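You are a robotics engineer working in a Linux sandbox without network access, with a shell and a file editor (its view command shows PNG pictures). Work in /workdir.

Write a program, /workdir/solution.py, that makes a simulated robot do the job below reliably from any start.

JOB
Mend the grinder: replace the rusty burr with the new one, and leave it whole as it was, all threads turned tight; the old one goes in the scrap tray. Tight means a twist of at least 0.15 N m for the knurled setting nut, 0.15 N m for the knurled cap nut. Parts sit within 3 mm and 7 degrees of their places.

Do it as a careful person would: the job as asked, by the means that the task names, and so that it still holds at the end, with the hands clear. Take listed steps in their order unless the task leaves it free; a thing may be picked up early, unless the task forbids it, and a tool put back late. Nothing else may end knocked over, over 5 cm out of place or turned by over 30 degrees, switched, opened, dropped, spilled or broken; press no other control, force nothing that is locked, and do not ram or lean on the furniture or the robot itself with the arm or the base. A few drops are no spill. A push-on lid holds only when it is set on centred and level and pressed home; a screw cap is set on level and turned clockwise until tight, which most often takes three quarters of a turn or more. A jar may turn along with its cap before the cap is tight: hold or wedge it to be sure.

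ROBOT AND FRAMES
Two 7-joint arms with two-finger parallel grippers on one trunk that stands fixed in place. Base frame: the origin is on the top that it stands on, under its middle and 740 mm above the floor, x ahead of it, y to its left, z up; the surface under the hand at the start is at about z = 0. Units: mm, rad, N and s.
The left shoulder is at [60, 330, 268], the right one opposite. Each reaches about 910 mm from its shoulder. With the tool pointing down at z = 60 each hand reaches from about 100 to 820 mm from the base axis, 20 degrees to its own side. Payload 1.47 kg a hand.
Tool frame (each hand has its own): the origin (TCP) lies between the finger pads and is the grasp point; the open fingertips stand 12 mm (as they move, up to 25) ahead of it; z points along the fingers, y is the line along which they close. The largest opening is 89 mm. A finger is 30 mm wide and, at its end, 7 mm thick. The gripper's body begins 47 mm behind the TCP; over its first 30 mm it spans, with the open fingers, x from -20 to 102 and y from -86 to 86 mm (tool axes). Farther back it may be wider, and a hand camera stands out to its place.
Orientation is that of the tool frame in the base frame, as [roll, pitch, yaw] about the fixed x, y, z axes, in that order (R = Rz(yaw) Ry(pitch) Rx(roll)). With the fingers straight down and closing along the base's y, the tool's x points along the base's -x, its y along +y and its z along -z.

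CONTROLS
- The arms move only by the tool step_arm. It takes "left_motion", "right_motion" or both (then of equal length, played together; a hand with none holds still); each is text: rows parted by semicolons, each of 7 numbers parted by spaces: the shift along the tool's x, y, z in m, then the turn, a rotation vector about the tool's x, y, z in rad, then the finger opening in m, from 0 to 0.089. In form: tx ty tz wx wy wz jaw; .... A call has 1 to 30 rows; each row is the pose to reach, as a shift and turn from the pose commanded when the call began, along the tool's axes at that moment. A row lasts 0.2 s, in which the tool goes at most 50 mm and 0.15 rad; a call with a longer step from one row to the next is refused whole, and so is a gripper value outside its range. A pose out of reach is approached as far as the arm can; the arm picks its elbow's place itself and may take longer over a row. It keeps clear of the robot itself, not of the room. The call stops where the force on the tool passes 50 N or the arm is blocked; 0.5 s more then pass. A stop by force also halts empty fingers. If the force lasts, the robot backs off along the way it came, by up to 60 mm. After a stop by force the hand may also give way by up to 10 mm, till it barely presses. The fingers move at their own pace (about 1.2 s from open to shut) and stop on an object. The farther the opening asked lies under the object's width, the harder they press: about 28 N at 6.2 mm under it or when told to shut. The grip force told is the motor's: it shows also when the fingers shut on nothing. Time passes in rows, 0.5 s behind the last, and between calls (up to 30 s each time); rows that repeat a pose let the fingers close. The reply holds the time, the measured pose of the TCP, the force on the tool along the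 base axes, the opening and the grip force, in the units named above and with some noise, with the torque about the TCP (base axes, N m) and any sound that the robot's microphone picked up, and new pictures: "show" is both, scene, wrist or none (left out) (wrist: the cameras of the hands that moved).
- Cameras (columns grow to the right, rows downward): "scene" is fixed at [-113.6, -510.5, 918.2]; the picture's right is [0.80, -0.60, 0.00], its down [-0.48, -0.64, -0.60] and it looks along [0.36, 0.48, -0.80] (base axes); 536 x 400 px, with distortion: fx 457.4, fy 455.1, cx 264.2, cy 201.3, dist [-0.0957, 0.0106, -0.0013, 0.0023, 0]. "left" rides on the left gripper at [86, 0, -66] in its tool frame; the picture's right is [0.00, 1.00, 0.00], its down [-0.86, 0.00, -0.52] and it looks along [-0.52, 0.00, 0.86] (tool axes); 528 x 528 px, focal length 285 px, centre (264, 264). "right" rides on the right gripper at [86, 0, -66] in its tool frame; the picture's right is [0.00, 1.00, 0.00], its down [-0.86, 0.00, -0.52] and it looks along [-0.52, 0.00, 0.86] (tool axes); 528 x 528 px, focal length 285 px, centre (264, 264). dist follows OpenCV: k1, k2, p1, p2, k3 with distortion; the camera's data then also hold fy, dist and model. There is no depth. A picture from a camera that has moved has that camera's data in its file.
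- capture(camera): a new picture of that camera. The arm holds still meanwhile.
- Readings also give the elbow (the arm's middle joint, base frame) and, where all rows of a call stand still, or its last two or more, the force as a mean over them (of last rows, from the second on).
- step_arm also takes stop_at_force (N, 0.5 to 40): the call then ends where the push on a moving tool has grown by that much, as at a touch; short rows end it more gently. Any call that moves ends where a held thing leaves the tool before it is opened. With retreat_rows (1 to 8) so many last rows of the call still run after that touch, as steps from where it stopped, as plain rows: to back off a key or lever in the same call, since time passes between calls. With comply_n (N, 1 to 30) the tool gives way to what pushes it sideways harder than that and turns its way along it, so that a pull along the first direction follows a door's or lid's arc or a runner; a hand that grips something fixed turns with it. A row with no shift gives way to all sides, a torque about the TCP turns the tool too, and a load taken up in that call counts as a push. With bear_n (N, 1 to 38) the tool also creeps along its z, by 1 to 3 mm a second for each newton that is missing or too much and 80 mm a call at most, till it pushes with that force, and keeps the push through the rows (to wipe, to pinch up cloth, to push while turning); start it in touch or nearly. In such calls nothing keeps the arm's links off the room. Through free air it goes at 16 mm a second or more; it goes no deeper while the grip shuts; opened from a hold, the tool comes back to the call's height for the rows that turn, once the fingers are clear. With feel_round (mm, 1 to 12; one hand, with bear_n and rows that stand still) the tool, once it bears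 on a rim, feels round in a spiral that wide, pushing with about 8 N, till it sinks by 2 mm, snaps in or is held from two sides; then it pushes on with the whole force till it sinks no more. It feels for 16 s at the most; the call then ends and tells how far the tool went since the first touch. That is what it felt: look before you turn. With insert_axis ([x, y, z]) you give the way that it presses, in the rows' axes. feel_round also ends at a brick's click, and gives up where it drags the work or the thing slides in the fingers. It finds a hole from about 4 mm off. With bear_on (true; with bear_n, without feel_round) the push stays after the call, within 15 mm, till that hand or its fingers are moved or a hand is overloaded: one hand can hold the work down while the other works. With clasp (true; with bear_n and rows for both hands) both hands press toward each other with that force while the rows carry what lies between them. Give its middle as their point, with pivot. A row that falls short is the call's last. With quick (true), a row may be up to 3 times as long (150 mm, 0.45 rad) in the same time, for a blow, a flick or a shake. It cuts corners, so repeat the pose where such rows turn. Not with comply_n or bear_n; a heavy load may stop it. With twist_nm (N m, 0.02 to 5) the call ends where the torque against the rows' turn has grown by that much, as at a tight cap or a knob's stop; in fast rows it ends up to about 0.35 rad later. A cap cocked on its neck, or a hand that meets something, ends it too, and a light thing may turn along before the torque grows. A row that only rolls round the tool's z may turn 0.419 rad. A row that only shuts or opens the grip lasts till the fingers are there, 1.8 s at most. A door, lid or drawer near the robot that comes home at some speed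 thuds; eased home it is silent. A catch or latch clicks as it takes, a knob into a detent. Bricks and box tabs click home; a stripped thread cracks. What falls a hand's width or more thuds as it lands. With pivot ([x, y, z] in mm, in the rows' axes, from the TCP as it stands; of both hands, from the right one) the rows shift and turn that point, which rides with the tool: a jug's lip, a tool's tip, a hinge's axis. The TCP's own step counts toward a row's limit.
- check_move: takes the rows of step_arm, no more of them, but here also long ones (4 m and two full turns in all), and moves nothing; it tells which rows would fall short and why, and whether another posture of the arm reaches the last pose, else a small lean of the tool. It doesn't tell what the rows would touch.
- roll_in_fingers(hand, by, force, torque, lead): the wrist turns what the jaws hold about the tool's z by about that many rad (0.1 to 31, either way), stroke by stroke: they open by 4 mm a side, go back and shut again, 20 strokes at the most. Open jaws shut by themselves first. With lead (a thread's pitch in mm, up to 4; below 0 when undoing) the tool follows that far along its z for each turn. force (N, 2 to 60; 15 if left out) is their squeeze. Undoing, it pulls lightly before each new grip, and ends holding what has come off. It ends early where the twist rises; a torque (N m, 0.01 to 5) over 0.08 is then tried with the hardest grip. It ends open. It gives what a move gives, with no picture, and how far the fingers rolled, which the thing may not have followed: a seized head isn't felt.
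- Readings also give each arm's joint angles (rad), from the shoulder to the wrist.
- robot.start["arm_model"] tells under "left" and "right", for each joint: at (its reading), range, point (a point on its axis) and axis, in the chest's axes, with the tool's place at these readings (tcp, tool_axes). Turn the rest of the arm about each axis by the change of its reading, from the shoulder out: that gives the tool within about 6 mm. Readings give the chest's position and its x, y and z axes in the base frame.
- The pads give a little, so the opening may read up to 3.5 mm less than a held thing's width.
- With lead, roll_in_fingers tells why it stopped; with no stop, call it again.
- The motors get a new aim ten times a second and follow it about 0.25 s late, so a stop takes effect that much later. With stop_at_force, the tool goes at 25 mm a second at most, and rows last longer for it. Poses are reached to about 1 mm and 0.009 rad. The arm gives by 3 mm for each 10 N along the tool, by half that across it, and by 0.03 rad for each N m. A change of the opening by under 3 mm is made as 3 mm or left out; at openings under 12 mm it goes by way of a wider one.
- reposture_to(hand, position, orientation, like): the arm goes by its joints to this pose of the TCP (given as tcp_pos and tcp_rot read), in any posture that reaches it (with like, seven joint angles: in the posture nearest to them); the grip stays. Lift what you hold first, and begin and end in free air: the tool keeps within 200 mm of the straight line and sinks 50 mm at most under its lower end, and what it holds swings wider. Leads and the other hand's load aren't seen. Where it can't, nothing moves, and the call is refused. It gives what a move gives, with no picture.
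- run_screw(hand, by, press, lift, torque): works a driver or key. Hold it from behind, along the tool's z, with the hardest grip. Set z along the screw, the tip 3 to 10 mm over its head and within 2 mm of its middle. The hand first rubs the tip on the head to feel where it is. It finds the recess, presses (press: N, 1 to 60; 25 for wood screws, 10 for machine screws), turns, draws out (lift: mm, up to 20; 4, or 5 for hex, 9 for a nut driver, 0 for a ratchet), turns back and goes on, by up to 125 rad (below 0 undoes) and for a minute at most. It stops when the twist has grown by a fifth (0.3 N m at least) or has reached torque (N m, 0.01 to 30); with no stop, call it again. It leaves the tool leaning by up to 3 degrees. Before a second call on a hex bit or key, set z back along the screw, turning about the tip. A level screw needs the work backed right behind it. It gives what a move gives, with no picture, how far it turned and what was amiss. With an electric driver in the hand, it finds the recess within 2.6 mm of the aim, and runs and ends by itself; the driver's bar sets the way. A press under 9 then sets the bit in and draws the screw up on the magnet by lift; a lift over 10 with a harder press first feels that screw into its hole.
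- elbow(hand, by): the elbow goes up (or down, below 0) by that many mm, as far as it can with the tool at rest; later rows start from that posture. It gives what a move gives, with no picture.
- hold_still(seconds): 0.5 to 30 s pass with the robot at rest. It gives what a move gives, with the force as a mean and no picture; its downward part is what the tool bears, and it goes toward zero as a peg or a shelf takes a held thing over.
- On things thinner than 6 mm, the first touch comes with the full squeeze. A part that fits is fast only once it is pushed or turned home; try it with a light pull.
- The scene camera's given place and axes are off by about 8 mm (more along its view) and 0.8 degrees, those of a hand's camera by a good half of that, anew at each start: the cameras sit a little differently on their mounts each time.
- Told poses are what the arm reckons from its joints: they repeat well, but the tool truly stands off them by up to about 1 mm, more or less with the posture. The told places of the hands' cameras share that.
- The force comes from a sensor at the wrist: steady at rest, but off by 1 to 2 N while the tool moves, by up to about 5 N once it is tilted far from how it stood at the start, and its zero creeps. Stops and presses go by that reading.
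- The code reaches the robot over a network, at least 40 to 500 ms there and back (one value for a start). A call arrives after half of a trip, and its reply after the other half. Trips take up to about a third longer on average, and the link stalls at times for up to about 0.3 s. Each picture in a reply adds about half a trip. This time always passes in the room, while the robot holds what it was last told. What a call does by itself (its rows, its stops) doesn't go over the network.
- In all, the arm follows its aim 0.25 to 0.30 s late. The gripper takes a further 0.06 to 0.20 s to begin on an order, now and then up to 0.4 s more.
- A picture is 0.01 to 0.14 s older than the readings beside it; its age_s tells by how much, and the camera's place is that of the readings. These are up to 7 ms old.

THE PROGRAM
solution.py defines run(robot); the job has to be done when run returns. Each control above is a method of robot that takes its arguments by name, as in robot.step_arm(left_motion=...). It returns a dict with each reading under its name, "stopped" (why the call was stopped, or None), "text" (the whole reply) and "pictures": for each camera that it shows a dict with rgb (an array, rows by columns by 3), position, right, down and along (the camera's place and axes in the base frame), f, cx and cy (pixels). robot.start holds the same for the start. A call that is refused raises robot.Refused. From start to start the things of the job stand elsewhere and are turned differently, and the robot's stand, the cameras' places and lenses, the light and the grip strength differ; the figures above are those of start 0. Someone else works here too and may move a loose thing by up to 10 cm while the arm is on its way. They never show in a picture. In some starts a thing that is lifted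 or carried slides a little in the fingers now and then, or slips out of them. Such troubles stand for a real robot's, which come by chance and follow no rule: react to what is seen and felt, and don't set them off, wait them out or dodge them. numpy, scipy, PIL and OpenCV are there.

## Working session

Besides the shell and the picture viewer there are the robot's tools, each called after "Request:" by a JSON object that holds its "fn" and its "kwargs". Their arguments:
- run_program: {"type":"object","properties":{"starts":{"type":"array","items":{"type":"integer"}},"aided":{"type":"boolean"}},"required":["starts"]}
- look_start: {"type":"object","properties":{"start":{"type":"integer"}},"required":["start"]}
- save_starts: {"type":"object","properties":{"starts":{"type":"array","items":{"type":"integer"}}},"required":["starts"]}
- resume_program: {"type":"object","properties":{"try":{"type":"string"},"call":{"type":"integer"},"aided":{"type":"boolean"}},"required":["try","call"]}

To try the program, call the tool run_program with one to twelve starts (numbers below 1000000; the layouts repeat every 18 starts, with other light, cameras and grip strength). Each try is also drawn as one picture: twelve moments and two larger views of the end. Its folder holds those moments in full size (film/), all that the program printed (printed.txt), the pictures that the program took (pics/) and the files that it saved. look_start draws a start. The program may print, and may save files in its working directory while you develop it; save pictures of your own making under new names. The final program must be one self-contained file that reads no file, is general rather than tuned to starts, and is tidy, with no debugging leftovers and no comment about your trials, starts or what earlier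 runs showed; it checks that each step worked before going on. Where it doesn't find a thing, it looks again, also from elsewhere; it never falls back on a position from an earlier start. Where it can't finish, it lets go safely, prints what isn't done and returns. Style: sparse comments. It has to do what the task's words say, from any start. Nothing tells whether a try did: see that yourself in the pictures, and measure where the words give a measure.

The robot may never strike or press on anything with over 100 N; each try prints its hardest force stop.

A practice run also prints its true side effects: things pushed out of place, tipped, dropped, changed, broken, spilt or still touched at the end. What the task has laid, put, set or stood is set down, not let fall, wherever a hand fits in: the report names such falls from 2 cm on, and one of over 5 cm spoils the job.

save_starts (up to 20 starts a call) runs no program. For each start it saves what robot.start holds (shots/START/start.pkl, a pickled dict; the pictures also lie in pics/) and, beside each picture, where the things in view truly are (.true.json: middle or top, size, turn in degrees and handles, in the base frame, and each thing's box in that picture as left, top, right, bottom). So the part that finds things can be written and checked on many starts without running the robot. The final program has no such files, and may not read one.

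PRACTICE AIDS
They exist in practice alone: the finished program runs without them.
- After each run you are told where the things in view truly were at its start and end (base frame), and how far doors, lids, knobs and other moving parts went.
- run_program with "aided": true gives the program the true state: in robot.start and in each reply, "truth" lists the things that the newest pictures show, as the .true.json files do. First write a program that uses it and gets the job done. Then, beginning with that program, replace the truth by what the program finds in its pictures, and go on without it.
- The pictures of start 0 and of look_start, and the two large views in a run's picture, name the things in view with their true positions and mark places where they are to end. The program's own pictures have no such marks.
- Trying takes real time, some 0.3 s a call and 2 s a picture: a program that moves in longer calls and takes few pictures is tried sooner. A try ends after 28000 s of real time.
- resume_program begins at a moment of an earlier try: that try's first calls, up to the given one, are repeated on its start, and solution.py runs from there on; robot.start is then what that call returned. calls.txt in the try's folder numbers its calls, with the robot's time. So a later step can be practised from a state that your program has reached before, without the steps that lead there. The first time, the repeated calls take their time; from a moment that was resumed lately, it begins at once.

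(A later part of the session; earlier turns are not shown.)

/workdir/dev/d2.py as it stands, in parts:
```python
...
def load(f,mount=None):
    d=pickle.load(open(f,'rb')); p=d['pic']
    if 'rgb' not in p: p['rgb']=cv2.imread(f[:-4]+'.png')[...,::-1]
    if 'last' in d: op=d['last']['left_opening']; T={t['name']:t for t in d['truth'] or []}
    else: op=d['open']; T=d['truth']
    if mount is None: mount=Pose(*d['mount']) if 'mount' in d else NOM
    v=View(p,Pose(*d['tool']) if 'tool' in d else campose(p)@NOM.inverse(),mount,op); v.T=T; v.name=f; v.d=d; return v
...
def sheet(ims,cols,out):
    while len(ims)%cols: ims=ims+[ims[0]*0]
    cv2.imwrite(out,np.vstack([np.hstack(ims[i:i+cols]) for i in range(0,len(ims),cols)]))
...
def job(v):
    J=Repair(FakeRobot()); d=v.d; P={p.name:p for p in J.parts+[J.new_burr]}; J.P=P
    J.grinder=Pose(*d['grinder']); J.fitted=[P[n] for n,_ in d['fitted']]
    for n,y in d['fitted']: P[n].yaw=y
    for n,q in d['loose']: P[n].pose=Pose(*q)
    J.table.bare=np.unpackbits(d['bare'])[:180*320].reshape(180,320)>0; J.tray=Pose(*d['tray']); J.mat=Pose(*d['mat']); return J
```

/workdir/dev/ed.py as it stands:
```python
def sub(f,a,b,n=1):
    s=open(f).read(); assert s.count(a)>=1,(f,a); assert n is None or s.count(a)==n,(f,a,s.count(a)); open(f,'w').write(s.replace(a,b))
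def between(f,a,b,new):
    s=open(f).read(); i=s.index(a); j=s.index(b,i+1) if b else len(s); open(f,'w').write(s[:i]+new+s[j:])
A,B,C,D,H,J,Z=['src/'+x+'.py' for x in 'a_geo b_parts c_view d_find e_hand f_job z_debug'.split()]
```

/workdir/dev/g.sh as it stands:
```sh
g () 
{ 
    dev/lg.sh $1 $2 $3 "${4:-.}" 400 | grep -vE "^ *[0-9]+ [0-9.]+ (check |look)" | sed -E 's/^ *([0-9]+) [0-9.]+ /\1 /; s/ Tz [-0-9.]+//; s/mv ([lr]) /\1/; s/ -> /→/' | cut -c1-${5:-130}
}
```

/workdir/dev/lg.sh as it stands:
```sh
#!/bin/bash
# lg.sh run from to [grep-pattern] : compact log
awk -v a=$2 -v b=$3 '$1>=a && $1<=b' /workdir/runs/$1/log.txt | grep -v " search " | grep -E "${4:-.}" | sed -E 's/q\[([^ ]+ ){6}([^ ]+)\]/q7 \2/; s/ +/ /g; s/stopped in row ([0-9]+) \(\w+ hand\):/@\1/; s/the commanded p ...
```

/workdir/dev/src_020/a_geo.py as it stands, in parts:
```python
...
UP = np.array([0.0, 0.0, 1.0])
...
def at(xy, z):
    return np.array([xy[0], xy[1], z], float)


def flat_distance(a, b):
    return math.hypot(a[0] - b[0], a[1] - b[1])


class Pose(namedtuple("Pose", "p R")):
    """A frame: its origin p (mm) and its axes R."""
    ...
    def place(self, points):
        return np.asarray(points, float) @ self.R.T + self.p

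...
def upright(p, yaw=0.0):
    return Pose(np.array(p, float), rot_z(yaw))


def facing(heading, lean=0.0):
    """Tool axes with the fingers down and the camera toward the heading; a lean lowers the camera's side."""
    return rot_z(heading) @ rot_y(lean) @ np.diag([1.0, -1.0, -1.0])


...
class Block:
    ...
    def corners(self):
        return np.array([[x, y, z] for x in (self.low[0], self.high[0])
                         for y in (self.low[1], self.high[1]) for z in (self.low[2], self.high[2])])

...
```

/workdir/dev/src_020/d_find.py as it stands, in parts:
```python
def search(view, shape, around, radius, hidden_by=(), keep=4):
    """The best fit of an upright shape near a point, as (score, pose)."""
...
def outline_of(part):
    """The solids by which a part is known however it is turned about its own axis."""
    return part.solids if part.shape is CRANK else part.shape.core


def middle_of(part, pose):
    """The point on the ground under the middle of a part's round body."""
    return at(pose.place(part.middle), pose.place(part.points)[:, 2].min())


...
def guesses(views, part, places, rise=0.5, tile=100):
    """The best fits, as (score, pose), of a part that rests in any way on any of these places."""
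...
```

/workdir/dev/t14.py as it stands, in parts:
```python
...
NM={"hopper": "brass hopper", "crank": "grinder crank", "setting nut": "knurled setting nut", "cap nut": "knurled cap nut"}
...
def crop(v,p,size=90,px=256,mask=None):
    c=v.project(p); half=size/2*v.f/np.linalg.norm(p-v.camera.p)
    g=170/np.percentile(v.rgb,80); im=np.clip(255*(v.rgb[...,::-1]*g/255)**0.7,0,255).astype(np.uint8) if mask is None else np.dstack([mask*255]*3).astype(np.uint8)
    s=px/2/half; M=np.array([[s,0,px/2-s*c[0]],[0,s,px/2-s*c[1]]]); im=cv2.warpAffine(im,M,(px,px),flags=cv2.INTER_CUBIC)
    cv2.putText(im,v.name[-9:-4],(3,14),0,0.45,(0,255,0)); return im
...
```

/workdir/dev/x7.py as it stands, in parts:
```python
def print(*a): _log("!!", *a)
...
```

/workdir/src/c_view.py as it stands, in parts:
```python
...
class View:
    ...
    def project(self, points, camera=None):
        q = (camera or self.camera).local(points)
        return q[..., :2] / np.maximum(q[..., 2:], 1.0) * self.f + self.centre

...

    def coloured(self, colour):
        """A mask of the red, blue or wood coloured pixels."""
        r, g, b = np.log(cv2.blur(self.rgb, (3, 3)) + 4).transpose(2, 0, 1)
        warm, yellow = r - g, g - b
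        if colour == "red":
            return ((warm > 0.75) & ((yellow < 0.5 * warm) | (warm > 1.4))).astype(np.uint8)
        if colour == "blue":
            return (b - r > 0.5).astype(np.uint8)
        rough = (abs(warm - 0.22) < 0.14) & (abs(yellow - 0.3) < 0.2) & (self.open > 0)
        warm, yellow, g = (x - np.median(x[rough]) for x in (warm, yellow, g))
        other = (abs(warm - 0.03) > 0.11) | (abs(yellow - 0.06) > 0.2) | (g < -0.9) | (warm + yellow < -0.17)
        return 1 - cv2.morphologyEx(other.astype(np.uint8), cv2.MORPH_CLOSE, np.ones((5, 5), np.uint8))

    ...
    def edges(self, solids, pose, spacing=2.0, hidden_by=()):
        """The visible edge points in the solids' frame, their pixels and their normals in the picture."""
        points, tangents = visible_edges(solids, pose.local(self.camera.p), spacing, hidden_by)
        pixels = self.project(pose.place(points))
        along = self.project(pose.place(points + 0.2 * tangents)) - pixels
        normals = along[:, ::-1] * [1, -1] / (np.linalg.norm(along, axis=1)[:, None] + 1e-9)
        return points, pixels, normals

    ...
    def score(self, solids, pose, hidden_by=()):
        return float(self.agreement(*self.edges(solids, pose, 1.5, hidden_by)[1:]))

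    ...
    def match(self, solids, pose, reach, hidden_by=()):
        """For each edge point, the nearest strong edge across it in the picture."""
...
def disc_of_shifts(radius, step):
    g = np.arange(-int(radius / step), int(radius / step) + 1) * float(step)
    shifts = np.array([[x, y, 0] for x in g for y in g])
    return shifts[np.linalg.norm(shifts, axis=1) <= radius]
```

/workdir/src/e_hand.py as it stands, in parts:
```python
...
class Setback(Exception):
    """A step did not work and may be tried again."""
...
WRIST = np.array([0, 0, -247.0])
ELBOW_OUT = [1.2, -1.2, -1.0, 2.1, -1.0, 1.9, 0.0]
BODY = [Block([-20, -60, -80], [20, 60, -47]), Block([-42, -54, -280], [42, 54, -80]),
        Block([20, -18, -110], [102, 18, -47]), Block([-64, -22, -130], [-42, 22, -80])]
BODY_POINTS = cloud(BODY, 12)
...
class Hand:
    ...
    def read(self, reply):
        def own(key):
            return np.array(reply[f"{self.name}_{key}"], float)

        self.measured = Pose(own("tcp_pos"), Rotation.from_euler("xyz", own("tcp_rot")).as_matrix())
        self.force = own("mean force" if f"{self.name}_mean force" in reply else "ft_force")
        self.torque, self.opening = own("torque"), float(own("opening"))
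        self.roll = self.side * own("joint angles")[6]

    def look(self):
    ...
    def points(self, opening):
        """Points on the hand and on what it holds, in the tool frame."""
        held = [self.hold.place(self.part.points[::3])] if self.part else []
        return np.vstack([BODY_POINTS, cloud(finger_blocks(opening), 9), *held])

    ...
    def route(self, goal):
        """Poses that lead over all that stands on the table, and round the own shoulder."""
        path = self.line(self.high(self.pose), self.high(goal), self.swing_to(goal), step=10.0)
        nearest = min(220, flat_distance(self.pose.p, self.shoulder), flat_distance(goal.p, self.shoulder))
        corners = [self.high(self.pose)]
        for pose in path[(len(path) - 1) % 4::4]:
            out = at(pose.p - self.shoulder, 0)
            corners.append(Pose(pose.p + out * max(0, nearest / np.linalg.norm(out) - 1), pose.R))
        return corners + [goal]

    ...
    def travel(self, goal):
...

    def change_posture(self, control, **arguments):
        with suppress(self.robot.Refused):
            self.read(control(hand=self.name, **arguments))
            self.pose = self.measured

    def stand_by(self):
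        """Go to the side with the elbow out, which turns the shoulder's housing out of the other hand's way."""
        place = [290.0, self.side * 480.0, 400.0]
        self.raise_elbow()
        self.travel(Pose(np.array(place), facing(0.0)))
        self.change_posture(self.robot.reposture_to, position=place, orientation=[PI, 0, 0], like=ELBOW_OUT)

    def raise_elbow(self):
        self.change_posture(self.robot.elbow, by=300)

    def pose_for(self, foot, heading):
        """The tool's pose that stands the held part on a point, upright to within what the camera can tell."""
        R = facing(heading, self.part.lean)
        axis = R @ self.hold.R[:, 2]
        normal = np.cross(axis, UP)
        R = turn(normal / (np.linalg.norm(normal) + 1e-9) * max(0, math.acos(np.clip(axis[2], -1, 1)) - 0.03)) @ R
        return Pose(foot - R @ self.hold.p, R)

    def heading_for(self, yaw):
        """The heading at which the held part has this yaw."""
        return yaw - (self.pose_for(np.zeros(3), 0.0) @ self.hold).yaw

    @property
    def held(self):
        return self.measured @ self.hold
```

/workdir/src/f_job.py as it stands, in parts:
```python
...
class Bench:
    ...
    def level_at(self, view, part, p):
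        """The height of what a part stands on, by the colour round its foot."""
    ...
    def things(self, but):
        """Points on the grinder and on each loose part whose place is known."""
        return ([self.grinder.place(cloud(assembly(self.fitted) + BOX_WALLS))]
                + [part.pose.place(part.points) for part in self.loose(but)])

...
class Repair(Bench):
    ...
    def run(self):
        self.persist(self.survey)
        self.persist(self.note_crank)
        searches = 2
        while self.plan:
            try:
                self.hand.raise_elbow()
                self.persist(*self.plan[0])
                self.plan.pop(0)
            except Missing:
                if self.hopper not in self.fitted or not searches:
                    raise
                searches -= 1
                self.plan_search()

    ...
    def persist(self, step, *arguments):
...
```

```bash
cd /workdir; python3 - <<'P'
import re,glob
for d in sorted(glob.glob('runs/02[015]_start*')):
    last={}
    for l in open(d+'/log.txt'):
        m=re.search(r'^\s*(\d+).* mv ([lr]) .*-> \[(.*?)\] q\[(.*?)\]',l)
        m2=re.search(r'^\s*(\d+).* reposture_to (left|right) \[(.*?)\](.*)',l)
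        if m: last[m[2]]=m[4]
        if m2:
            q=list(map(float,last[m2[2][0]].split()))
            if abs(q[2])>0.9 or m2[4].strip(): print(d[5:],m2[1],m2[2][0],last[m2[2][0]],'=>',' '.join('%.1f'%float(x) for x in m2[3].split(',')),m2[4][:25])
P
source dev/g.sh; g 025_start17 1840 1880 "mv|!!|elbow|repos" 170 | head -40
```

```text
020_start16 315 l -1.37 1.56 2.78 1.90 -0.83 2.64 1.00 => -1.2 1.3 2.4 1.9 -0.8 2.6 0.9  stopped (left hand): the
020_start16 538 l -1.37 1.56 2.78 1.91 -0.83 2.65 1.00 => -1.1 1.2 2.4 1.9 -0.7 2.7 0.9  stopped (left hand): the
020_start16 977 l -2.07 1.20 2.52 2.02 -0.69 2.12 0.41 => -1.8 1.0 2.3 2.0 -0.7 2.2 0.6  stopped (left hand): the
020_start2 872 l -1.68 1.43 2.64 1.97 -0.80 2.42 0.74 => -1.6 1.1 2.3 1.9 -0.6 2.3 0.6  stopped (left hand): the
020_start2 951 l -1.48 1.51 2.72 1.93 -0.83 2.56 0.89 => -1.4 1.1 2.4 1.8 -0.7 2.5 0.7  stopped (left hand): the
020_start20 279 r 1.22 1.01 -2.53 2.06 0.56 1.94 -1.34 => 1.2 0.8 -2.2 1.9 0.5 2.1 -1.0  stopped (right hand): th
020_start20 323 r 2.01 0.70 -2.82 2.11 0.21 1.71 -0.85 => 1.6 0.3 -1.9 1.9 -0.3 2.2 -0.5  stopped (right hand): th
020_start20 412 r 2.02 0.70 -2.82 2.10 0.20 1.71 -0.85 => 1.9 0.5 -2.5 2.0 0.1 1.9 -0.7  stopped (right hand): th
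020_start20 440 r 2.04 0.69 -2.83 2.10 0.19 1.71 -0.83 => 1.8 0.2 -2.1 1.9 -0.1 2.2 0.0  stopped (right hand): th
020_start20 487 r 2.02 0.70 -2.82 2.11 0.20 1.71 -0.84 => 0.9 -1.1 -0.6 2.0 -0.6 2.0 0.3  
025_start16 543 l -1.70 1.42 2.63 1.97 -0.79 2.40 0.73 => -1.4 1.1 2.4 1.9 -0.7 2.4 0.7  stopped (left hand): the
025_start16 614 l -2.42 0.98 2.53 2.05 -0.53 1.93 0.14 => -2.1 0.6 2.1 1.8 -0.4 2.2 0.5  stopped (left hand): the
025_start17 742 l -1.79 1.37 2.59 1.98 -0.78 2.33 0.64 => -1.5 1.3 2.5 2.0 -0.6 2.5 0.4  stopped (left hand): the
025_start17 911 l -1.72 1.41 2.62 1.97 -0.79 2.38 0.70 => -1.6 1.2 2.5 1.9 -0.7 2.4 0.7  stopped (left hand): the
025_start17 937 l -2.58 0.90 2.57 2.08 -0.46 1.85 0.04 => -2.1 0.6 2.3 1.9 -0.4 2.0 0.1  stopped (left hand): the
025_start17 1423 l -2.72 0.84 2.62 2.09 -0.40 1.80 -0.05 => -2.4 0.6 2.5 1.9 -0.4 1.9 -0.1  stopped (left hand): the
025_start17 1462 l -2.90 0.78 2.69 2.10 -0.32 1.76 -0.15 => -0.6 -0.2 0.8 2.1 -0.6 2.5 -0.3  stopped (left hand): the
025_start17 1850 r 2.02 0.70 -2.83 2.11 0.21 1.70 -0.86 => 1.2 -0.4 -1.1 2.0 -0.6 2.5 0.2  stopped (right hand): th
025_start3 666 l -1.55 1.48 2.68 1.94 -0.82 2.50 0.83 => -1.4 1.3 2.4 1.9 -0.9 2.5 0.8  stopped (left hand): the
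025_start3 778 l -1.67 1.43 2.63 1.96 -0.81 2.42 0.74 => -1.4 1.1 2.3 1.9 -0.7 2.5 0.7  stopped (left hand): the
025_start3 853 l -1.86 1.34 2.58 2.00 -0.75 2.28 0.59 => -1.8 1.0 2.3 1.9 -0.5 2.3 0.6  stopped (left hand): the
025_start3 966 l -1.81 1.36 2.59 1.99 -0.77 2.31 0.63 => -1.5 1.1 2.4 1.9 -0.9 2.4 0.8  stopped (left hand): the
025_start3 998 l -1.58 1.47 2.67 1.94 -0.82 2.48 0.81 => -1.4 1.2 2.4 1.9 -0.8 2.5 0.8  stopped (left hand): the
025_start8 727 l -1.78 1.38 2.60 1.98 -0.78 2.34 0.65 => -1.6 1.2 2.5 2.0 -0.8 2.4 0.6  stopped (left hand): the
025_start8 755 l -1.53 1.49 2.69 1.94 -0.83 2.52 0.84 => -1.4 1.3 2.5 1.9 -0.9 2.5 0.9  stopped (left hand): the
1846 !! the right hand does not reach there
1847 r1 [-0. 0. -2.] 0.00→[411.4,-0.6,232.8] q7 1.61 F [1. 0.1 0.2] o 88.8 
1848 elbow right [2.632,-0.145,-1.827,1.977,-0.15,1.134,1.614] 
1849 r16 [236.1 435. -166.4] -0.75→[288.7,-481.3,398.5] q7 -0.86 F [1.1 0.3 0.4] o 88.8 
1850 reposture_to right [1.244,-0.38,-1.124,2.004,-0.569,2.478,0.222] stopped (right hand): the arm was blocked; 
1851 elbow left [-0.623,-0.222,0.791,2.098,-0.572,2.482,-0.295] 
1853 l20 [-13.7 639.9 -327.7] 0.91→[227.8,381,412] q7 -0.24 F [2.2 0. -2.3] o 88.8 @3 the force on the tool passed its limit at 50 N (the readings are from after the stop
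1853 !! the left arm @3 the force on the tool passed its limit at 50 N (the readings are from after the stop); 
1854 l1 [0. 0. 0.] 0.00→[227.9,381,412] q7 -0.24 F [2.3 -0. -2.4] o 88.8 
1856 l20 [-11.1 619.4 -329. ] 0.90→[231.8,360.5,404.7] q7 -0.18 F [2.3 -0.3 -2.2] o 88.8 @4 the arm was blocked; 
1856 !! the left arm @4 the arm was blocked; 
1857 l1 [0. 0. 0.] 0.00→[231.6,360.6,404.5] q7 -0.18 F [2.2 -0.4 -2.2] o 88.8 
1858 elbow left [-0.583,-0.208,0.866,2.063,-0.466,2.47,-0.183] 
1859 l14 [54.3 -119.8 19.6] -0.15→[232,364.4,400.7] q7 -0.20 F [2.3 0.3 -2. ] o 88.8 @3 the arm was blocked (forearm on something outside); 
1859 !! the left arm @3 the arm was blocked (forearm on something outside); 
1860 l1 [0. 0. 0.] 0.00→[232.1,364.4,400.7] q7 -0.20 F [2.2 0.3 -2. ] o 88.8 
1861 elbow left [-0.581,-0.23,0.845,2.073,-0.464,2.436,-0.202] 
1862 l14 [49. -118.3 17.4] -0.15→[233,368.6,397.5] q7 -0.22 F [2.2 0.1 -2.1] o 88.8 @3 the arm was blocked (forearm on something outside); 
1862 !! the left arm @3 the arm was blocked (forearm on something outside); 
1863 l1 [0. 0. 0.] 0.00→[232.9,368.6,397.4] q7 -0.22 F [2.2 -0. -2.2] o 88.8 
1864 elbow left [-0.578,-0.248,0.827,2.084,-0.466,2.409,-0.216] 
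1865 l13 [44.7 -116. 15.2] -0.16→[233.6,371.4,393.6] q7 -0.23 F [2.8 -0.2 -1.8] o 88.8 @3 the arm was blocked; 
1865 !! the left arm @3 the arm was blocked; 
1866 l1 [0. 0. 0.] 0.00→[233.7,371.4,393.6] q7 -0.23 F [2.7 -0.1 -1.7] o 88.8 
1867 elbow left [-0.351,-0.218,0.623,2.093,-0.461,2.409,-0.168] stopped (left hand): the arm was blocked; 
1868 l13 [38.7 -116.7 14.2] -0.17→[233.2,372.7,390.5] q7 -0.17 F [2.3 -0.2 -1.8] o 88.8 @3 the arm was blocked; 
1868 !! the left arm @3 the arm was blocked; 
1868 !! Not done: put on the setting nut,put on the crank,put on the cap nut,line up the crank,tighten the cap nut
1869 l1 [0. 0. 0.] 0.00→[233.3,372.7,390.5] q7 -0.17 F [2.3 -0.1 -1.9] o 88.8 
1870 elbow left [-0.353,-0.229,0.614,2.1,-0.461,2.391,-0.175] 
1871 l13 [36.1 -115.6 12.7] -0.17→[233.4,374.6,388.8] q7 -0.18 F [2.4 0.3 -1.9] o 88.8 @3 the arm was blocked (forearm on something outside); 
1871 !! the left arm @3 the arm was blocked (forearm on something outside); 
1872 l1 [0. 0. 0.] 0.00→[233.4,374.6,388.8] q7 -0.18 F [2.3 0.4 -1.9] o 88.8 
1873 elbow left [-0.353,-0.237,0.607,2.105,-0.461,2.377,-0.183] 
1874 l12 [33.9 -114.8 11. ] -0.18→[234,377.1,385.8] q7 -0.19 F [2.7 0. -2. ] o 88.8 @3 the arm was blocked (forearm on something outside); 
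1874 !! the left arm @3 the arm was blocked (forearm on something outside); 
1875 l1 [0. 0. 0.] 0.00→[233.9,377.1,385.9] q7 -0.19 F [2.7 0.1 -2. ] o 88.8 
1876 elbow left [-0.353,-0.25,0.599,2.114,-0.459,2.356,-0.194] 
1877 l12 [30.2 -113.7 9.2] -0.18→[234.1,379,383.9] q7 -0.20 F [2.3 0. -2.1] o 88.8 @3 the arm was blocked (forearm on something outside); 
1877 !! the left arm @3 the arm was blocked (forearm on something outside); 
```

```bash
cd /workdir; python3 dev/drops.py 025 | cut -c1-130; python3 dev/drops.py 020 | cut -c1-110
```

```text
start1
  c231 new (345,241) t103 z-13 495s Liiiiiiiiiiiiiiiiiiiii!N!o
start10
  c227 new (214,234) t103 z-13 444s Liiiiiiiiiiiiiiiiii!N!o
start13
  c235 new (235,181) t0 z0 280s LIPW!r LIPW!m LIPW LIPW LIP
  c411 space (99,257) t90 z-4 1054s Liiiiiiiiiiiiii!o Liiiiiiiiiiii!o Liiiiiiiiiiiiii!m Liiiiiiiiiiiiiiiiiiiiii!N!o
start16
  c231 new (220,-113) t103 z-13 310s LiiiiIU LIU LIP
  c410 space (23,-238) t90 z-4 380s Liiiii!r Liiiiiiiiiiiiiiii!N!o
start17
  c239 new (158,-177) t103 z-13 459s LiIUW LiIU LiiiiIU LIP!oP
  c608 space (257,-263) t0 z80 592s Liiiiiii!o Lii!F L!o LiiiiiiIP LiiiiiiiiiIPP
  c1475 setti (270,-295) t34 z-3 301s Liiiiiiiiiiiiiiiiii!r L!F L!o L!o L!o L!o L!o!o!o!o!o
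start3
  c268 new (145,6) t103 z-13 142s LIU LIP
  c357 space (329,-123) t90 z-4 603s Liiiiiiiiiiiiiiiiiiiiiiiiii!N!o
start8
  c236 new (310,-59) t167 z14 543s Liiiiiiiiiiiiiiiiiiiiii!N!o
start16
  c223 new (250,-401) t103 z-7 92s LIU LIP
  c280 new (205,-14) t103 z-13 123s LIU!r LIP
  c360 space (339,-91) t90 z-4 257s LIU!m LiiIU!m LIU LiIU!r LIP
  c586 hoppe (365,48) t0 z0 68s LIP
  c613 hoppe (349,45) t0 z0 135s LIP LIP
  c661 setti (166,36) t0 z0 160s LIP
  c741 crank (220,-64) t73 z-6 137s LIU LIP
  c792 crank (383,-78) t0 z0 159s LIP!mP!mP!mPP
  c873 cap (164,61) t0 z0 211s LIP
start2
  c227 new (367,-366) t103 z-13 90s LiIU LIP
  c313 new (379,-344) t103 z-13 156s LIU LIU LIP
  c416 space (293,-231) t90 z-4 116s LIU LIP!l LIP
  c507 hoppe (421,165) t73 z-31 233s LIU LIU LIP
  c587 hoppe (504,209) t81 z-28 935s Liiiiiiiiiiiiiiiiiiiiiiii!N!o
start20
  c227 new (274,-375) t0 z6 30s LIP
  c250 new (297,-422) t103 z-7 104s LIU L!r LIP
  c335 space (342,114) t180 z0 44s LIP
  c376 hoppe (284,-147) t119 z-26 1141s Liiiii!o Liiiiiiiiiiiiiiiiiiiiiiiiiii!N!o
start22
  c215 new (251,-265) t103 z-13 210s LiiiiIU LIP!l LIP
  c361 space (131,-116) t90 z-4 109s LIU LIP
  c431 hoppe (391,-62) t0 z0 80s LIP
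  c456 hoppe (394,-35) t0 z0 93s LIP
  c500 setti (265,176) t0 z0 198s LIPP
  c587 crank (108,-26) t73 z-6 253s LIU LIP!l LIPP
  c673 crank (248,200) t73 z-6 153s LIU LIP
  c740 cap (393,-7) t0 z0 235s LIP
start7
  c256 new (265,-179) t0 z6 34s LIP
  c277 new (267,-181) t0 z6 54s LIP
  c316 space (230,1) t90 z-4 112s LiIU!oU!FU!oU!FU!FU!F!o
start9
  c228 new (274,-184) t0 z6 35s LIP
  c249 new (279,-181) t0 z6 50s LIP
  c290 space (252,-111) t90 z-4 230s LiiIU L!o L!r LIP!l LIU L!r LIU L!o L!r!o
```

```bash
cd /workdir; cp -r src dev/src_025; python3 - <<'P'
exec(open('dev/ed.py').read())
sub(H,'''ELBOW_OUT = [1.2, -1.2, -1.0, 2.1, -1.0, 1.9, 0.0]
''','''ELBOW_OUT = [1.2, -1.2, -1.0, 2.1, -1.0, 1.9, 0.0]
ELBOW_UP = [1.1, 0.0, 0.0, 1.85, 0.0, 1.3, 0.0]
''')
sub(H,'''        self.roll = self.side * own("joint angles")[6]
''','''        self.roll, self.wound = self.side * own("joint angles")[6], abs(own("joint angles")[2]) > 1.3
''')
between(H,'    def change_posture(','    def pose_for(','''    def change_posture(self, control, **arguments):
        with suppress(self.robot.Refused):
            reply = control(hand=self.name, **arguments)
            self.read(reply)
            self.pose = self.measured
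            if reply["stopped"]:
                raise Setback(f"the {self.name} arm {reply['stopped']}")

    def take_posture(self, joints):
        angles = Rotation.from_matrix(self.pose.R).as_euler("xyz")
        self.change_posture(self.robot.reposture_to, position=self.pose.p.tolist(), orientation=angles.tolist(), like=joints)

    def raise_elbow(self):
        """A shoulder that has wound itself round is unwound where the upper arm stands straight, which moves little."""
        self.change_posture(self.robot.elbow, by=300)
        if self.wound:
            bearing = -self.side * ELBOW_UP[0]
            self.travel(Pose(upright(at(self.shoulder, 0), bearing).place([478, 0, 300]), facing(bearing)))
            self.change_posture(self.robot.elbow, by=300)
            self.take_posture(ELBOW_UP)

    def stand_by(self):
        """Go to the side with the elbow out, which turns the shoulder's housing out of the other hand's way."""
        self.raise_elbow()
        self.travel(Pose(np.array([290.0, self.side * 480.0, 400.0]), facing(0.0)))
        if not self.wound:
            self.take_posture(ELBOW_OUT)

''')
sub(H,'''        """Poses that lead over all that stands on the table, and round the own shoulder."""''','''        """Poses that lead over all that stands on the table, round the own shoulder and under the shelf."""''')
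sub(H,'''            corners.append(Pose(pose.p + out * max(0, nearest / np.linalg.norm(out) - 1), pose.R))
''','''            p = pose.p + out * max(0, nearest / np.linalg.norm(out) - 1)
            corners.append(Pose(at(p, min(p[2], 300 + 3 * max(0, 330 - p[0]))), pose.R))
''')
sub(J,'''                self.hand.raise_elbow()
                self.persist(*self.plan[0])''','''                self.persist(self.hand.raise_elbow)
                self.persist(*self.plan[0])''')
P
grep -n "raise_elbow\|stand_by" src/*.py
```

```text
src/e_hand.py:287:    def raise_elbow(self):
src/e_hand.py:296:    def stand_by(self):
src/e_hand.py:298:        self.raise_elbow()
src/f_job.py:31:            self.hand.stand_by()
src/f_job.py:33:            hand.raise_elbow()
src/f_job.py:56:                self.hands[1].stand_by()
src/f_job.py:304:                self.persist(self.hand.raise_elbow)
src/f_job.py:357:                return self.hand.stand_by()
```

```bash
cd /workdir; cat > dev/t15.py <<'P'
# dataset of inspect events
exec(open('dev/t14.py').read().split("if __name__")[0])
def events(pat):
    E=[]
    for d in sorted(glob.glob(pat)):
        looks=None
        for l in open(d+'/log.txt'):
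            m=re.match(r'\s*(\d+)\s+\S+ (.*)',l)
            if not m: continue
            s=m[2]
            if s.startswith('== inspect'): looks=[]; name=s[11:].strip(); best=None
            elif looks is not None and s.startswith('look'): looks.append(d+'/'+s.split()[1]+'.pkl')
            elif looks is not None and s.startswith('guesses'):
                best=[(float(a),float(x),float(y),int(t)) for a,x,y,t in re.findall(r'([-\d.]+) \[\s*([-\d.]+)\s+([-\d.]+)\s*\] t(\d+)',s)]
            elif looks is not None and s.startswith('inspect'):
                if looks and best:
                    dd=pickle.load(open(looks[0],'rb')); t=dd['truth'].get(NM.get(name,name))
                    dist=flat_distance(t['centre'],dd['tool'][0]) if t else 999
                    E.append(dict(run=d[5:],c=int(m[1]),name=name,looks=looks,best=best,ok=' True ' in s,dist=dist,t=t,place=dd['tool'][0]))
                looks=None
    return E
if __name__=='__main__':
    E=events('runs/02[05]_start*')+events('runs/018_start*'); pickle.dump(E,open('dev/ins.pkl','wb'))
    import collections
    for n in sorted({e['name'] for e in E}):
        print(n,'true',sorted('%.2f%s'%(e['best'][0][0],'' if e['t']['tilt']<10 or e['t']['tilt']>175 else 'L') for e in E if e['name']==n and e['dist']<(45 if n=='crank' else 22))[:22])
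        print('   false',sorted([e['best'][0][0] for e in E if e['name']==n and e['dist']>45])[::-1][:22], sum(e['name']==n and e['dist']>45 for e in E))
P
python3 dev/t15.py; python3 -c "
import pickle;E=pickle.load(open('/workdir/dev/ins.pkl','rb'));print(E[-1]['t'])"
```

```text
cap nut true ['0.77L', '0.78', '0.80', '0.80', '0.82', '0.83', '0.86', '0.88', '0.89', '0.89', '0.89', '0.90', '0.90', '0.92', '0.93', '0.94']
   false [] 0
crank true ['0.36', '0.36L', '0.39L', '0.41L', '0.54L', '0.64', '0.64L', '0.65L', '0.69', '0.69L', '0.70', '0.70L', '0.73', '0.74', '0.74', '0.74L', '0.74L', '0.75', '0.75', '0.76', '0.76L', '0.77']
   false [0.7, 0.5, 0.49, 0.49, 0.47, 0.47, 0.47, 0.46, 0.46, 0.45, 0.44, 0.43, 0.42, 0.42, 0.41, 0.41, 0.38, 0.35, 0.34, 0.33, 0.31, 0.3] 30
hopper true ['0.17L', '0.21L', '0.23L', '0.46L', '0.46L', '0.51', '0.53', '0.56', '0.57', '0.57', '0.61', '0.61', '0.66', '0.66L', '0.66L', '0.68', '0.69L', '0.70', '0.71', '0.72L', '0.73', '0.73L']
   false [0.83, 0.71, 0.65, 0.38, 0.26, 0.26, 0.26, 0.25, 0.25, 0.24, 0.24, 0.24, 0.23, 0.22, 0.22, 0.22, 0.22, 0.22, 0.22, 0.21, 0.21, 0.21] 61
new burr true ['0.29L', '0.30L', '0.32L', '0.38L', '0.45L', '0.46L', '0.46L', '0.47L', '0.52L', '0.52L', '0.53', '0.53L', '0.54L', '0.54L', '0.55L', '0.55L', '0.56', '0.56L', '0.57L', '0.58L', '0.59', '0.59']
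   false [0.82, 0.77, 0.76, 0.76, 0.69, 0.68, 0.65, 0.65, 0.64, 0.63, 0.63, 0.63, 0.61, 0.61, 0.61, 0.6, 0.59, 0.59, 0.58, 0.58, 0.57, 0.55] 102
rusty burr true ['0.66', '0.71', '0.75', '0.81', '0.89', '0.89L']
   false [0.87, 0.83, 0.83, 0.83, 0.82, 0.82, 0.82, 0.82, 0.82, 0.82, 0.82, 0.82, 0.82, 0.81, 0.81, 0.81, 0.81, 0.81, 0.81, 0.81, 0.81, 0.81] 44
setting nut true ['0.12', '0.44L', '0.51', '0.71', '0.74', '0.76', '0.77', '0.77', '0.78', '0.79', '0.79', '0.80', '0.81', '0.84', '0.86']
   false [0.63, 0.43, 0.4, 0.36, 0.27, 0.26, 0.23, 0.2, 0.2, 0.18, 0.17, 0.17, 0.14] 13
spacer sleeve true ['0.50L', '0.63L', '0.63L', '0.64L', '0.66L', '0.67L', '0.67L', '0.67L', '0.68L', '0.69L', '0.69L', '0.69L', '0.69L', '0.70', '0.71L', '0.71L', '0.72', '0.72L', '0.73', '0.73L', '0.74', '0.74L']
   false [0.68, 0.67, 0.65, 0.53, 0.53, 0.52, 0.5, 0.49, 0.45, 0.44, 0.43, 0.42, 0.4, 0.4, 0.4, 0.4, 0.39, 0.39, 0.39, 0.38, 0.38, 0.37] 117
{'name': 'new burr', 'centre': [181.0, -248.0, 13.0], 'size': [36.0, 36.0, 34.0], 'yaw': -30.0, 'tilt': 103, 'foot_top_z': [-13.0, 40.0]}
```

```bash
cd /workdir; cat > dev/t16.py <<'P'
exec(open('dev/t14.py').read().split("if __name__")[0])
E=pickle.load(open('dev/ins.pkl','rb'))
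S=[e for e in E if e['name']=='new burr' and e['dist']<22 and e['best'][0][0]<0.5]
ims=[]
for e in S[:6]:
    vs=[load(f) for f in e['looks']]; Jb=job(vs[0]); part=Jb.P[e['name']]
    place=at(e['place'],0); 
    g=guesses(vs,part,place+disc_of_shifts(14,1.2),3.0,2000)
    print(e['run'],e['c'],e['t']['centre'],e['t']['tilt'],e['place'],[(round(a,2),round(math.degrees(b.tilt))) for a,b in g[:3]])
    for v in vs[:2]:
        p=np.array(e['t']['centre']); c=crop(v,p,80,256)
        half=40*v.f/np.linalg.norm(p-v.camera.p); s=128/half
        ims.append(c.copy())
        for q in v.edges(outline_of(part),g[0][1],1.5)[1]: cv2.circle(ims[-1],tuple(int(x) for x in (q-v.project(p))*s+128),1,(0,255,0),-1)
        if v is vs[0]: ims.insert(-1,c)
sheet(ims,6,'v/a.png')
P
python3 dev/t16.py
```

```text
020_start2 271 [367.0, -366.0, 13.0] 103 [ 366.2 -364.1  103.8] [(np.float64(0.46), 104), (np.float64(0.18), 1), (np.float64(0.15), 176)]
020_start22 260 [251.0, -265.0, 13.0] 103 [ 239.2 -250.9  103.7] [(np.float64(0.31), 100), (np.float64(0.19), 178), (np.float64(0.14), 4)]
025_start1 250 [345.0, 241.0, 13.0] 103 [359.3 235.9 103.6] [(np.float64(0.29), 101), (np.float64(0.16), 175), (np.float64(0.06), 2)]
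025_start1 293 [345.0, 241.0, 13.0] 103 [343.8 248.3 103.7] [(np.float64(0.39), 107), (np.float64(0.22), 177), (np.float64(0.1), 4)]
025_start10 242 [214.0, 234.0, 13.0] 103 [213.7 234.1 254.4] [(np.float64(0.45), 103), (np.float64(0.23), 3), (np.float64(0.18), 177)]
025_start10 257 [214.0, 234.0, 13.0] 103 [224.2 220.9 253.4] [(np.float64(0.28), 5), (np.float64(0.27), 105), (np.float64(0.26), 174)]
```

View /workdir/v/a.png

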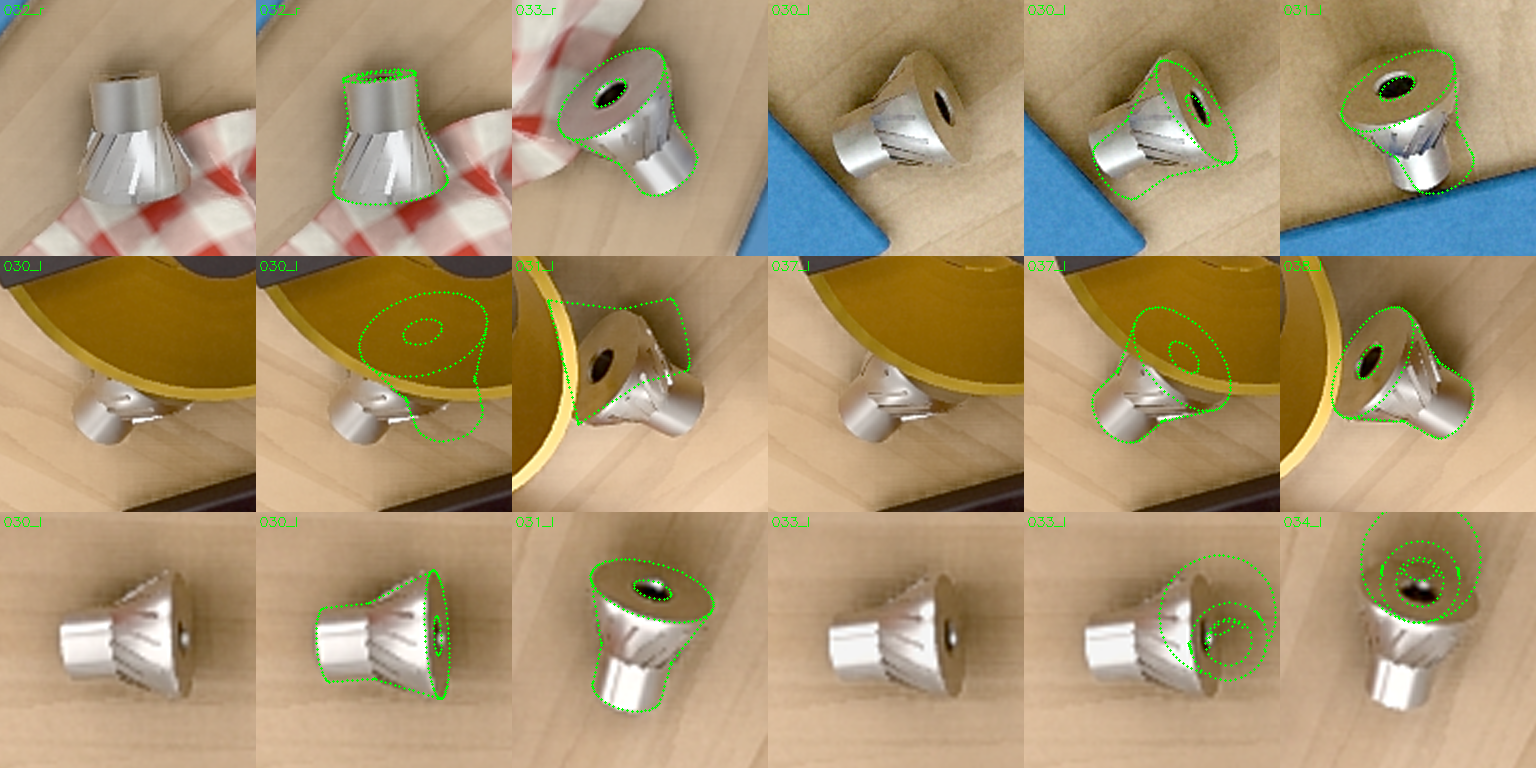

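```bash
cd /workdir; python3 - <<'P'
import re,glob
for d in sorted(glob.glob('runs/0*_start*')):
    try: L=open(d+'/log.txt').read().split('\n')
    except: continue
    step=''; tg=None; sub=''
    for i,l in enumerate(L):
        m=re.match(r'\s*(\d+)\s+([\d.]+) (.*)',l)
        if not m: continue
        s=m[3]
        if s.startswith('== '): sub=s[3:].split()[0]
        if '!!' in s and 'has left' in s:
            mv=[x for x in L[max(0,i-6):i] if ' mv ' in x]
            p=re.search(r'-> \[(.*?)\]',mv[-1])[1] if mv else ''
            tr=next((re.search(r'TRUE\[(.*)\]',x)[1] for x in L[i:i+60] if 'TRUE' in x and ('guesses' in x or 'inspect' in x or 'on_grinder' in x)),'')
            print(d[5:],m[1],s[7:20],sub,'|',p,'|',tr)
P
```

```text
011_start5 210 new burr has  slip_on | 257.5, -182.3, 233.0 | 
015_start3 333 crank has lef pick_up | 329.5, -200.1, 42.6 | [364.0, -204.0] y-6.0 t0 z[0.0, 35.0]
015_start5 336 crank has lef slip_on | 329.5, 20.1, 223.7 | [265.0, -21.0] y-20.0 t73 z[-6.0, 33.0]
018_start2 265 crank has lef stand_on | 287.0, -305.5, 177.8 | [358.0, -332.0] y40.0 t90 z[-1.0, 24.0]
018_start2 960 hopper has le stand_up | 414.3, 31.4, 270.0 | [371.0, 41.0] y-75.0 t180 z[-7.0, 60.0]
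018_start2 1012 hopper has le stand_up | 388.6, 98.5, 96.0 | [397.0, 106.0] y69.0 t180 z[0.0, 67.0]
018_start2 1200 hopper has le stand_up | 438.6, 182.2, 279.6 | [179.0, -140.0] y-138.0 t0 z[114.0, 130.0]
018_start2 1237 spacer sleeve stand_up | 269.0, -172.8, 215.4 | [275.0, -206.0] y128.0 t180 z[0.0, 16.0]
018_start2 1485 new burr has  stand_up | 290.8, -52.1, 235.9 | [275.0, -82.0] y-33.0 t103 z[-13.0, 40.0]
018_start7 235 crank has lef stand_on | 311.7, 239.2, 37.4 | [342.0, 260.0] y36.0 t0 z[0.0, 35.0]
019_start15 277 hopper has le slip_on | 350.3, 20.1, 227.6 | [348.0, -5.0] y-40.0 t0 z[0.0, 67.0]
020_start2 464 spacer sleeve slip_on | 132.0, -19.3, 233.3 | [132.0, -19.0] y-74.0 t0 z[0.0, 16.0]
020_start22 317 new burr has  pick_up | 262.7, 206.6, 156.7 | [255.0, 187.0] y-17.0 t0 z[0.0, 34.0]
020_start22 635 crank has lef stand_on | 238.1, 239.5, 187.4 | [233.0, 242.0] y-27.0 t0 z[0.0, 35.0]
020_start7 141 setting nut h stand_on | 330.4, -39.6, 54.8 | [330.0, -39.0] y-38.0 t0 z[0.0, 11.0]
020_start7 179 hopper has le lift_off | 261.3, 94.9, 228.1 | [261.0, 95.0] y-66.0 t0 z[80.0, 147.0]
020_start9 497 spacer sleeve slip_on | 152.7, 220.1, 205.4 | [96.0, 144.0] y37.0 t90 z[-4.0, 21.0]
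021_start26 270 spacer sleeve slip_on | 251.2, -179.1, 223.7 | 
021_start28 158 hopper has le stand_on | 149.6, -80.4, 284.0 | 
021_start28 257 new burr has  slip_on | 358.2, 117.7, 142.8 | 
021_start28 513 cap nut has l stand_on | 311.0, -39.4, 44.9 | 
021_start31 243 new burr has  pick_up | 205.0, -181.6, 66.9 | 
021_start31 462 crank has lef pick_up | 131.0, -39.9, 42.7 | 
021_start33 313 setting nut h slip_on | 189.7, 20.3, 183.9 | 
025_start3 87 crank has lef stand_on | 370.0, -180.4, 195.4 | [368.0, -43.0] y-90.0 t0 z[0.0, 35.0]
```

```bash
cd /workdir; nproc; python3 - <<'P'
exec(open('dev/ed.py').read())
sub(C,'''    def coloured(self, colour):''','''    def cover(self, points, place):
        """Leave out the pixels in which these points stand before a place."""
        reach = np.linalg.norm(points - self.camera.p, axis=1)
        near = reach < np.linalg.norm(place - self.camera.p) - 10
        for pixel, far in zip(self.project(points[near]).round().astype(int), reach[near]):
            cv2.circle(self.open, pixel, int(3 * self.f / far) + 1, 0, -1)

    def coloured(self, colour):''')
P
cat > dev/t17.py <<'P'
exec(open('dev/t14.py').read().split("if __name__")[0])
import multiprocessing as mp
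cv2.setNumThreads(1)
E=pickle.load(open('dev/ins.pkl','rb'))
def one(e):
  try:
    vs=[load(f) for f in e['looks']]
    if 'bare' not in vs[0].d: return None
    Jb=job(vs[0]); part=Jb.P[e['name']]; t0=time.process_time()
    place=at(e['place'],0)
    if flat_distance(place,Jb.grinder.p)<62 and Jb.hopper not in Jb.fitted: place[2]=80
    place[2]=Jb.level_at(vs[0],part,place)
    for v in vs: v.cover(np.vstack(Jb.things(part)),place+10*UP)
    g=guesses(vs,part,place+disc_of_shifts(25,1.5),3.0,2000)
    val,pose=max(g,key=lambda fit: fit[0] - 0.04 * np.clip(abs(middle_of(part, fit[1])[2] - place[2]), 1, 6))
    T=[v.T.get(NM.get(part.name,part.name)) for v in vs]; t=T[0] or T[-1]
    c=pose.place((part.points.max(0)+part.points.min(0))/2)
    dist=np.linalg.norm(c-t['centre']) if t else 999
    other=min((flat_distance(c,x['centre']),n) for n,x in vs[0].T.items()) if vs[0].T else (999,'')
    return dict(e,val=val,pose=tuple(pose),d2=dist,each=[v.score(outline_of(part),pose) for v in vs],other=other,time=time.process_time()-t0,dist=flat_distance(place,t['centre']) if t else 999)
  except Exception as x:
    print('err',e['run'],e['c'],repr(x)[:80]); return None
if __name__=='__main__':
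    E=[e for e in E if not e['run'].startswith('018')]
    with mp.Pool(os.cpu_count()) as p: R=[r for r in p.map(one,E,1) if r]
    pickle.dump(R,open('dev/ins2.pkl','wb'))
    for n in sorted({e['name'] for e in R}):
        S=[e for e in R if e['name']==n]
        print(n,'t%.1f'%np.mean([e['time'] for e in S]),'true',' '.join(sorted('%.2f'%e['val'] for e in S if e['d2']<6)[:14]))
        print('   missed',[(e['run'][2:],e['c'],round(e['val'],2),round(e['dist'])) for e in S if e['d2']>=6 and e['dist']<30])
        print('   false',[('%.2f'%e['val'],e['other'][1][-8:] if e['other'][0]<25 else '') for e in sorted(S,key=lambda e:-e['val']) if e['d2']>=6 and not (e['other'][0]<10 and 'rusty' in e['other'][1])][:16])
P
export OMP_NUM_THREADS=1 OPENBLAS_NUM_THREADS=1; time python3 dev/t17.py
```

```text
2
Still running in the background as job /tmp/bash_jobs.1000/c0ccb48a556d (pid 8071).
```

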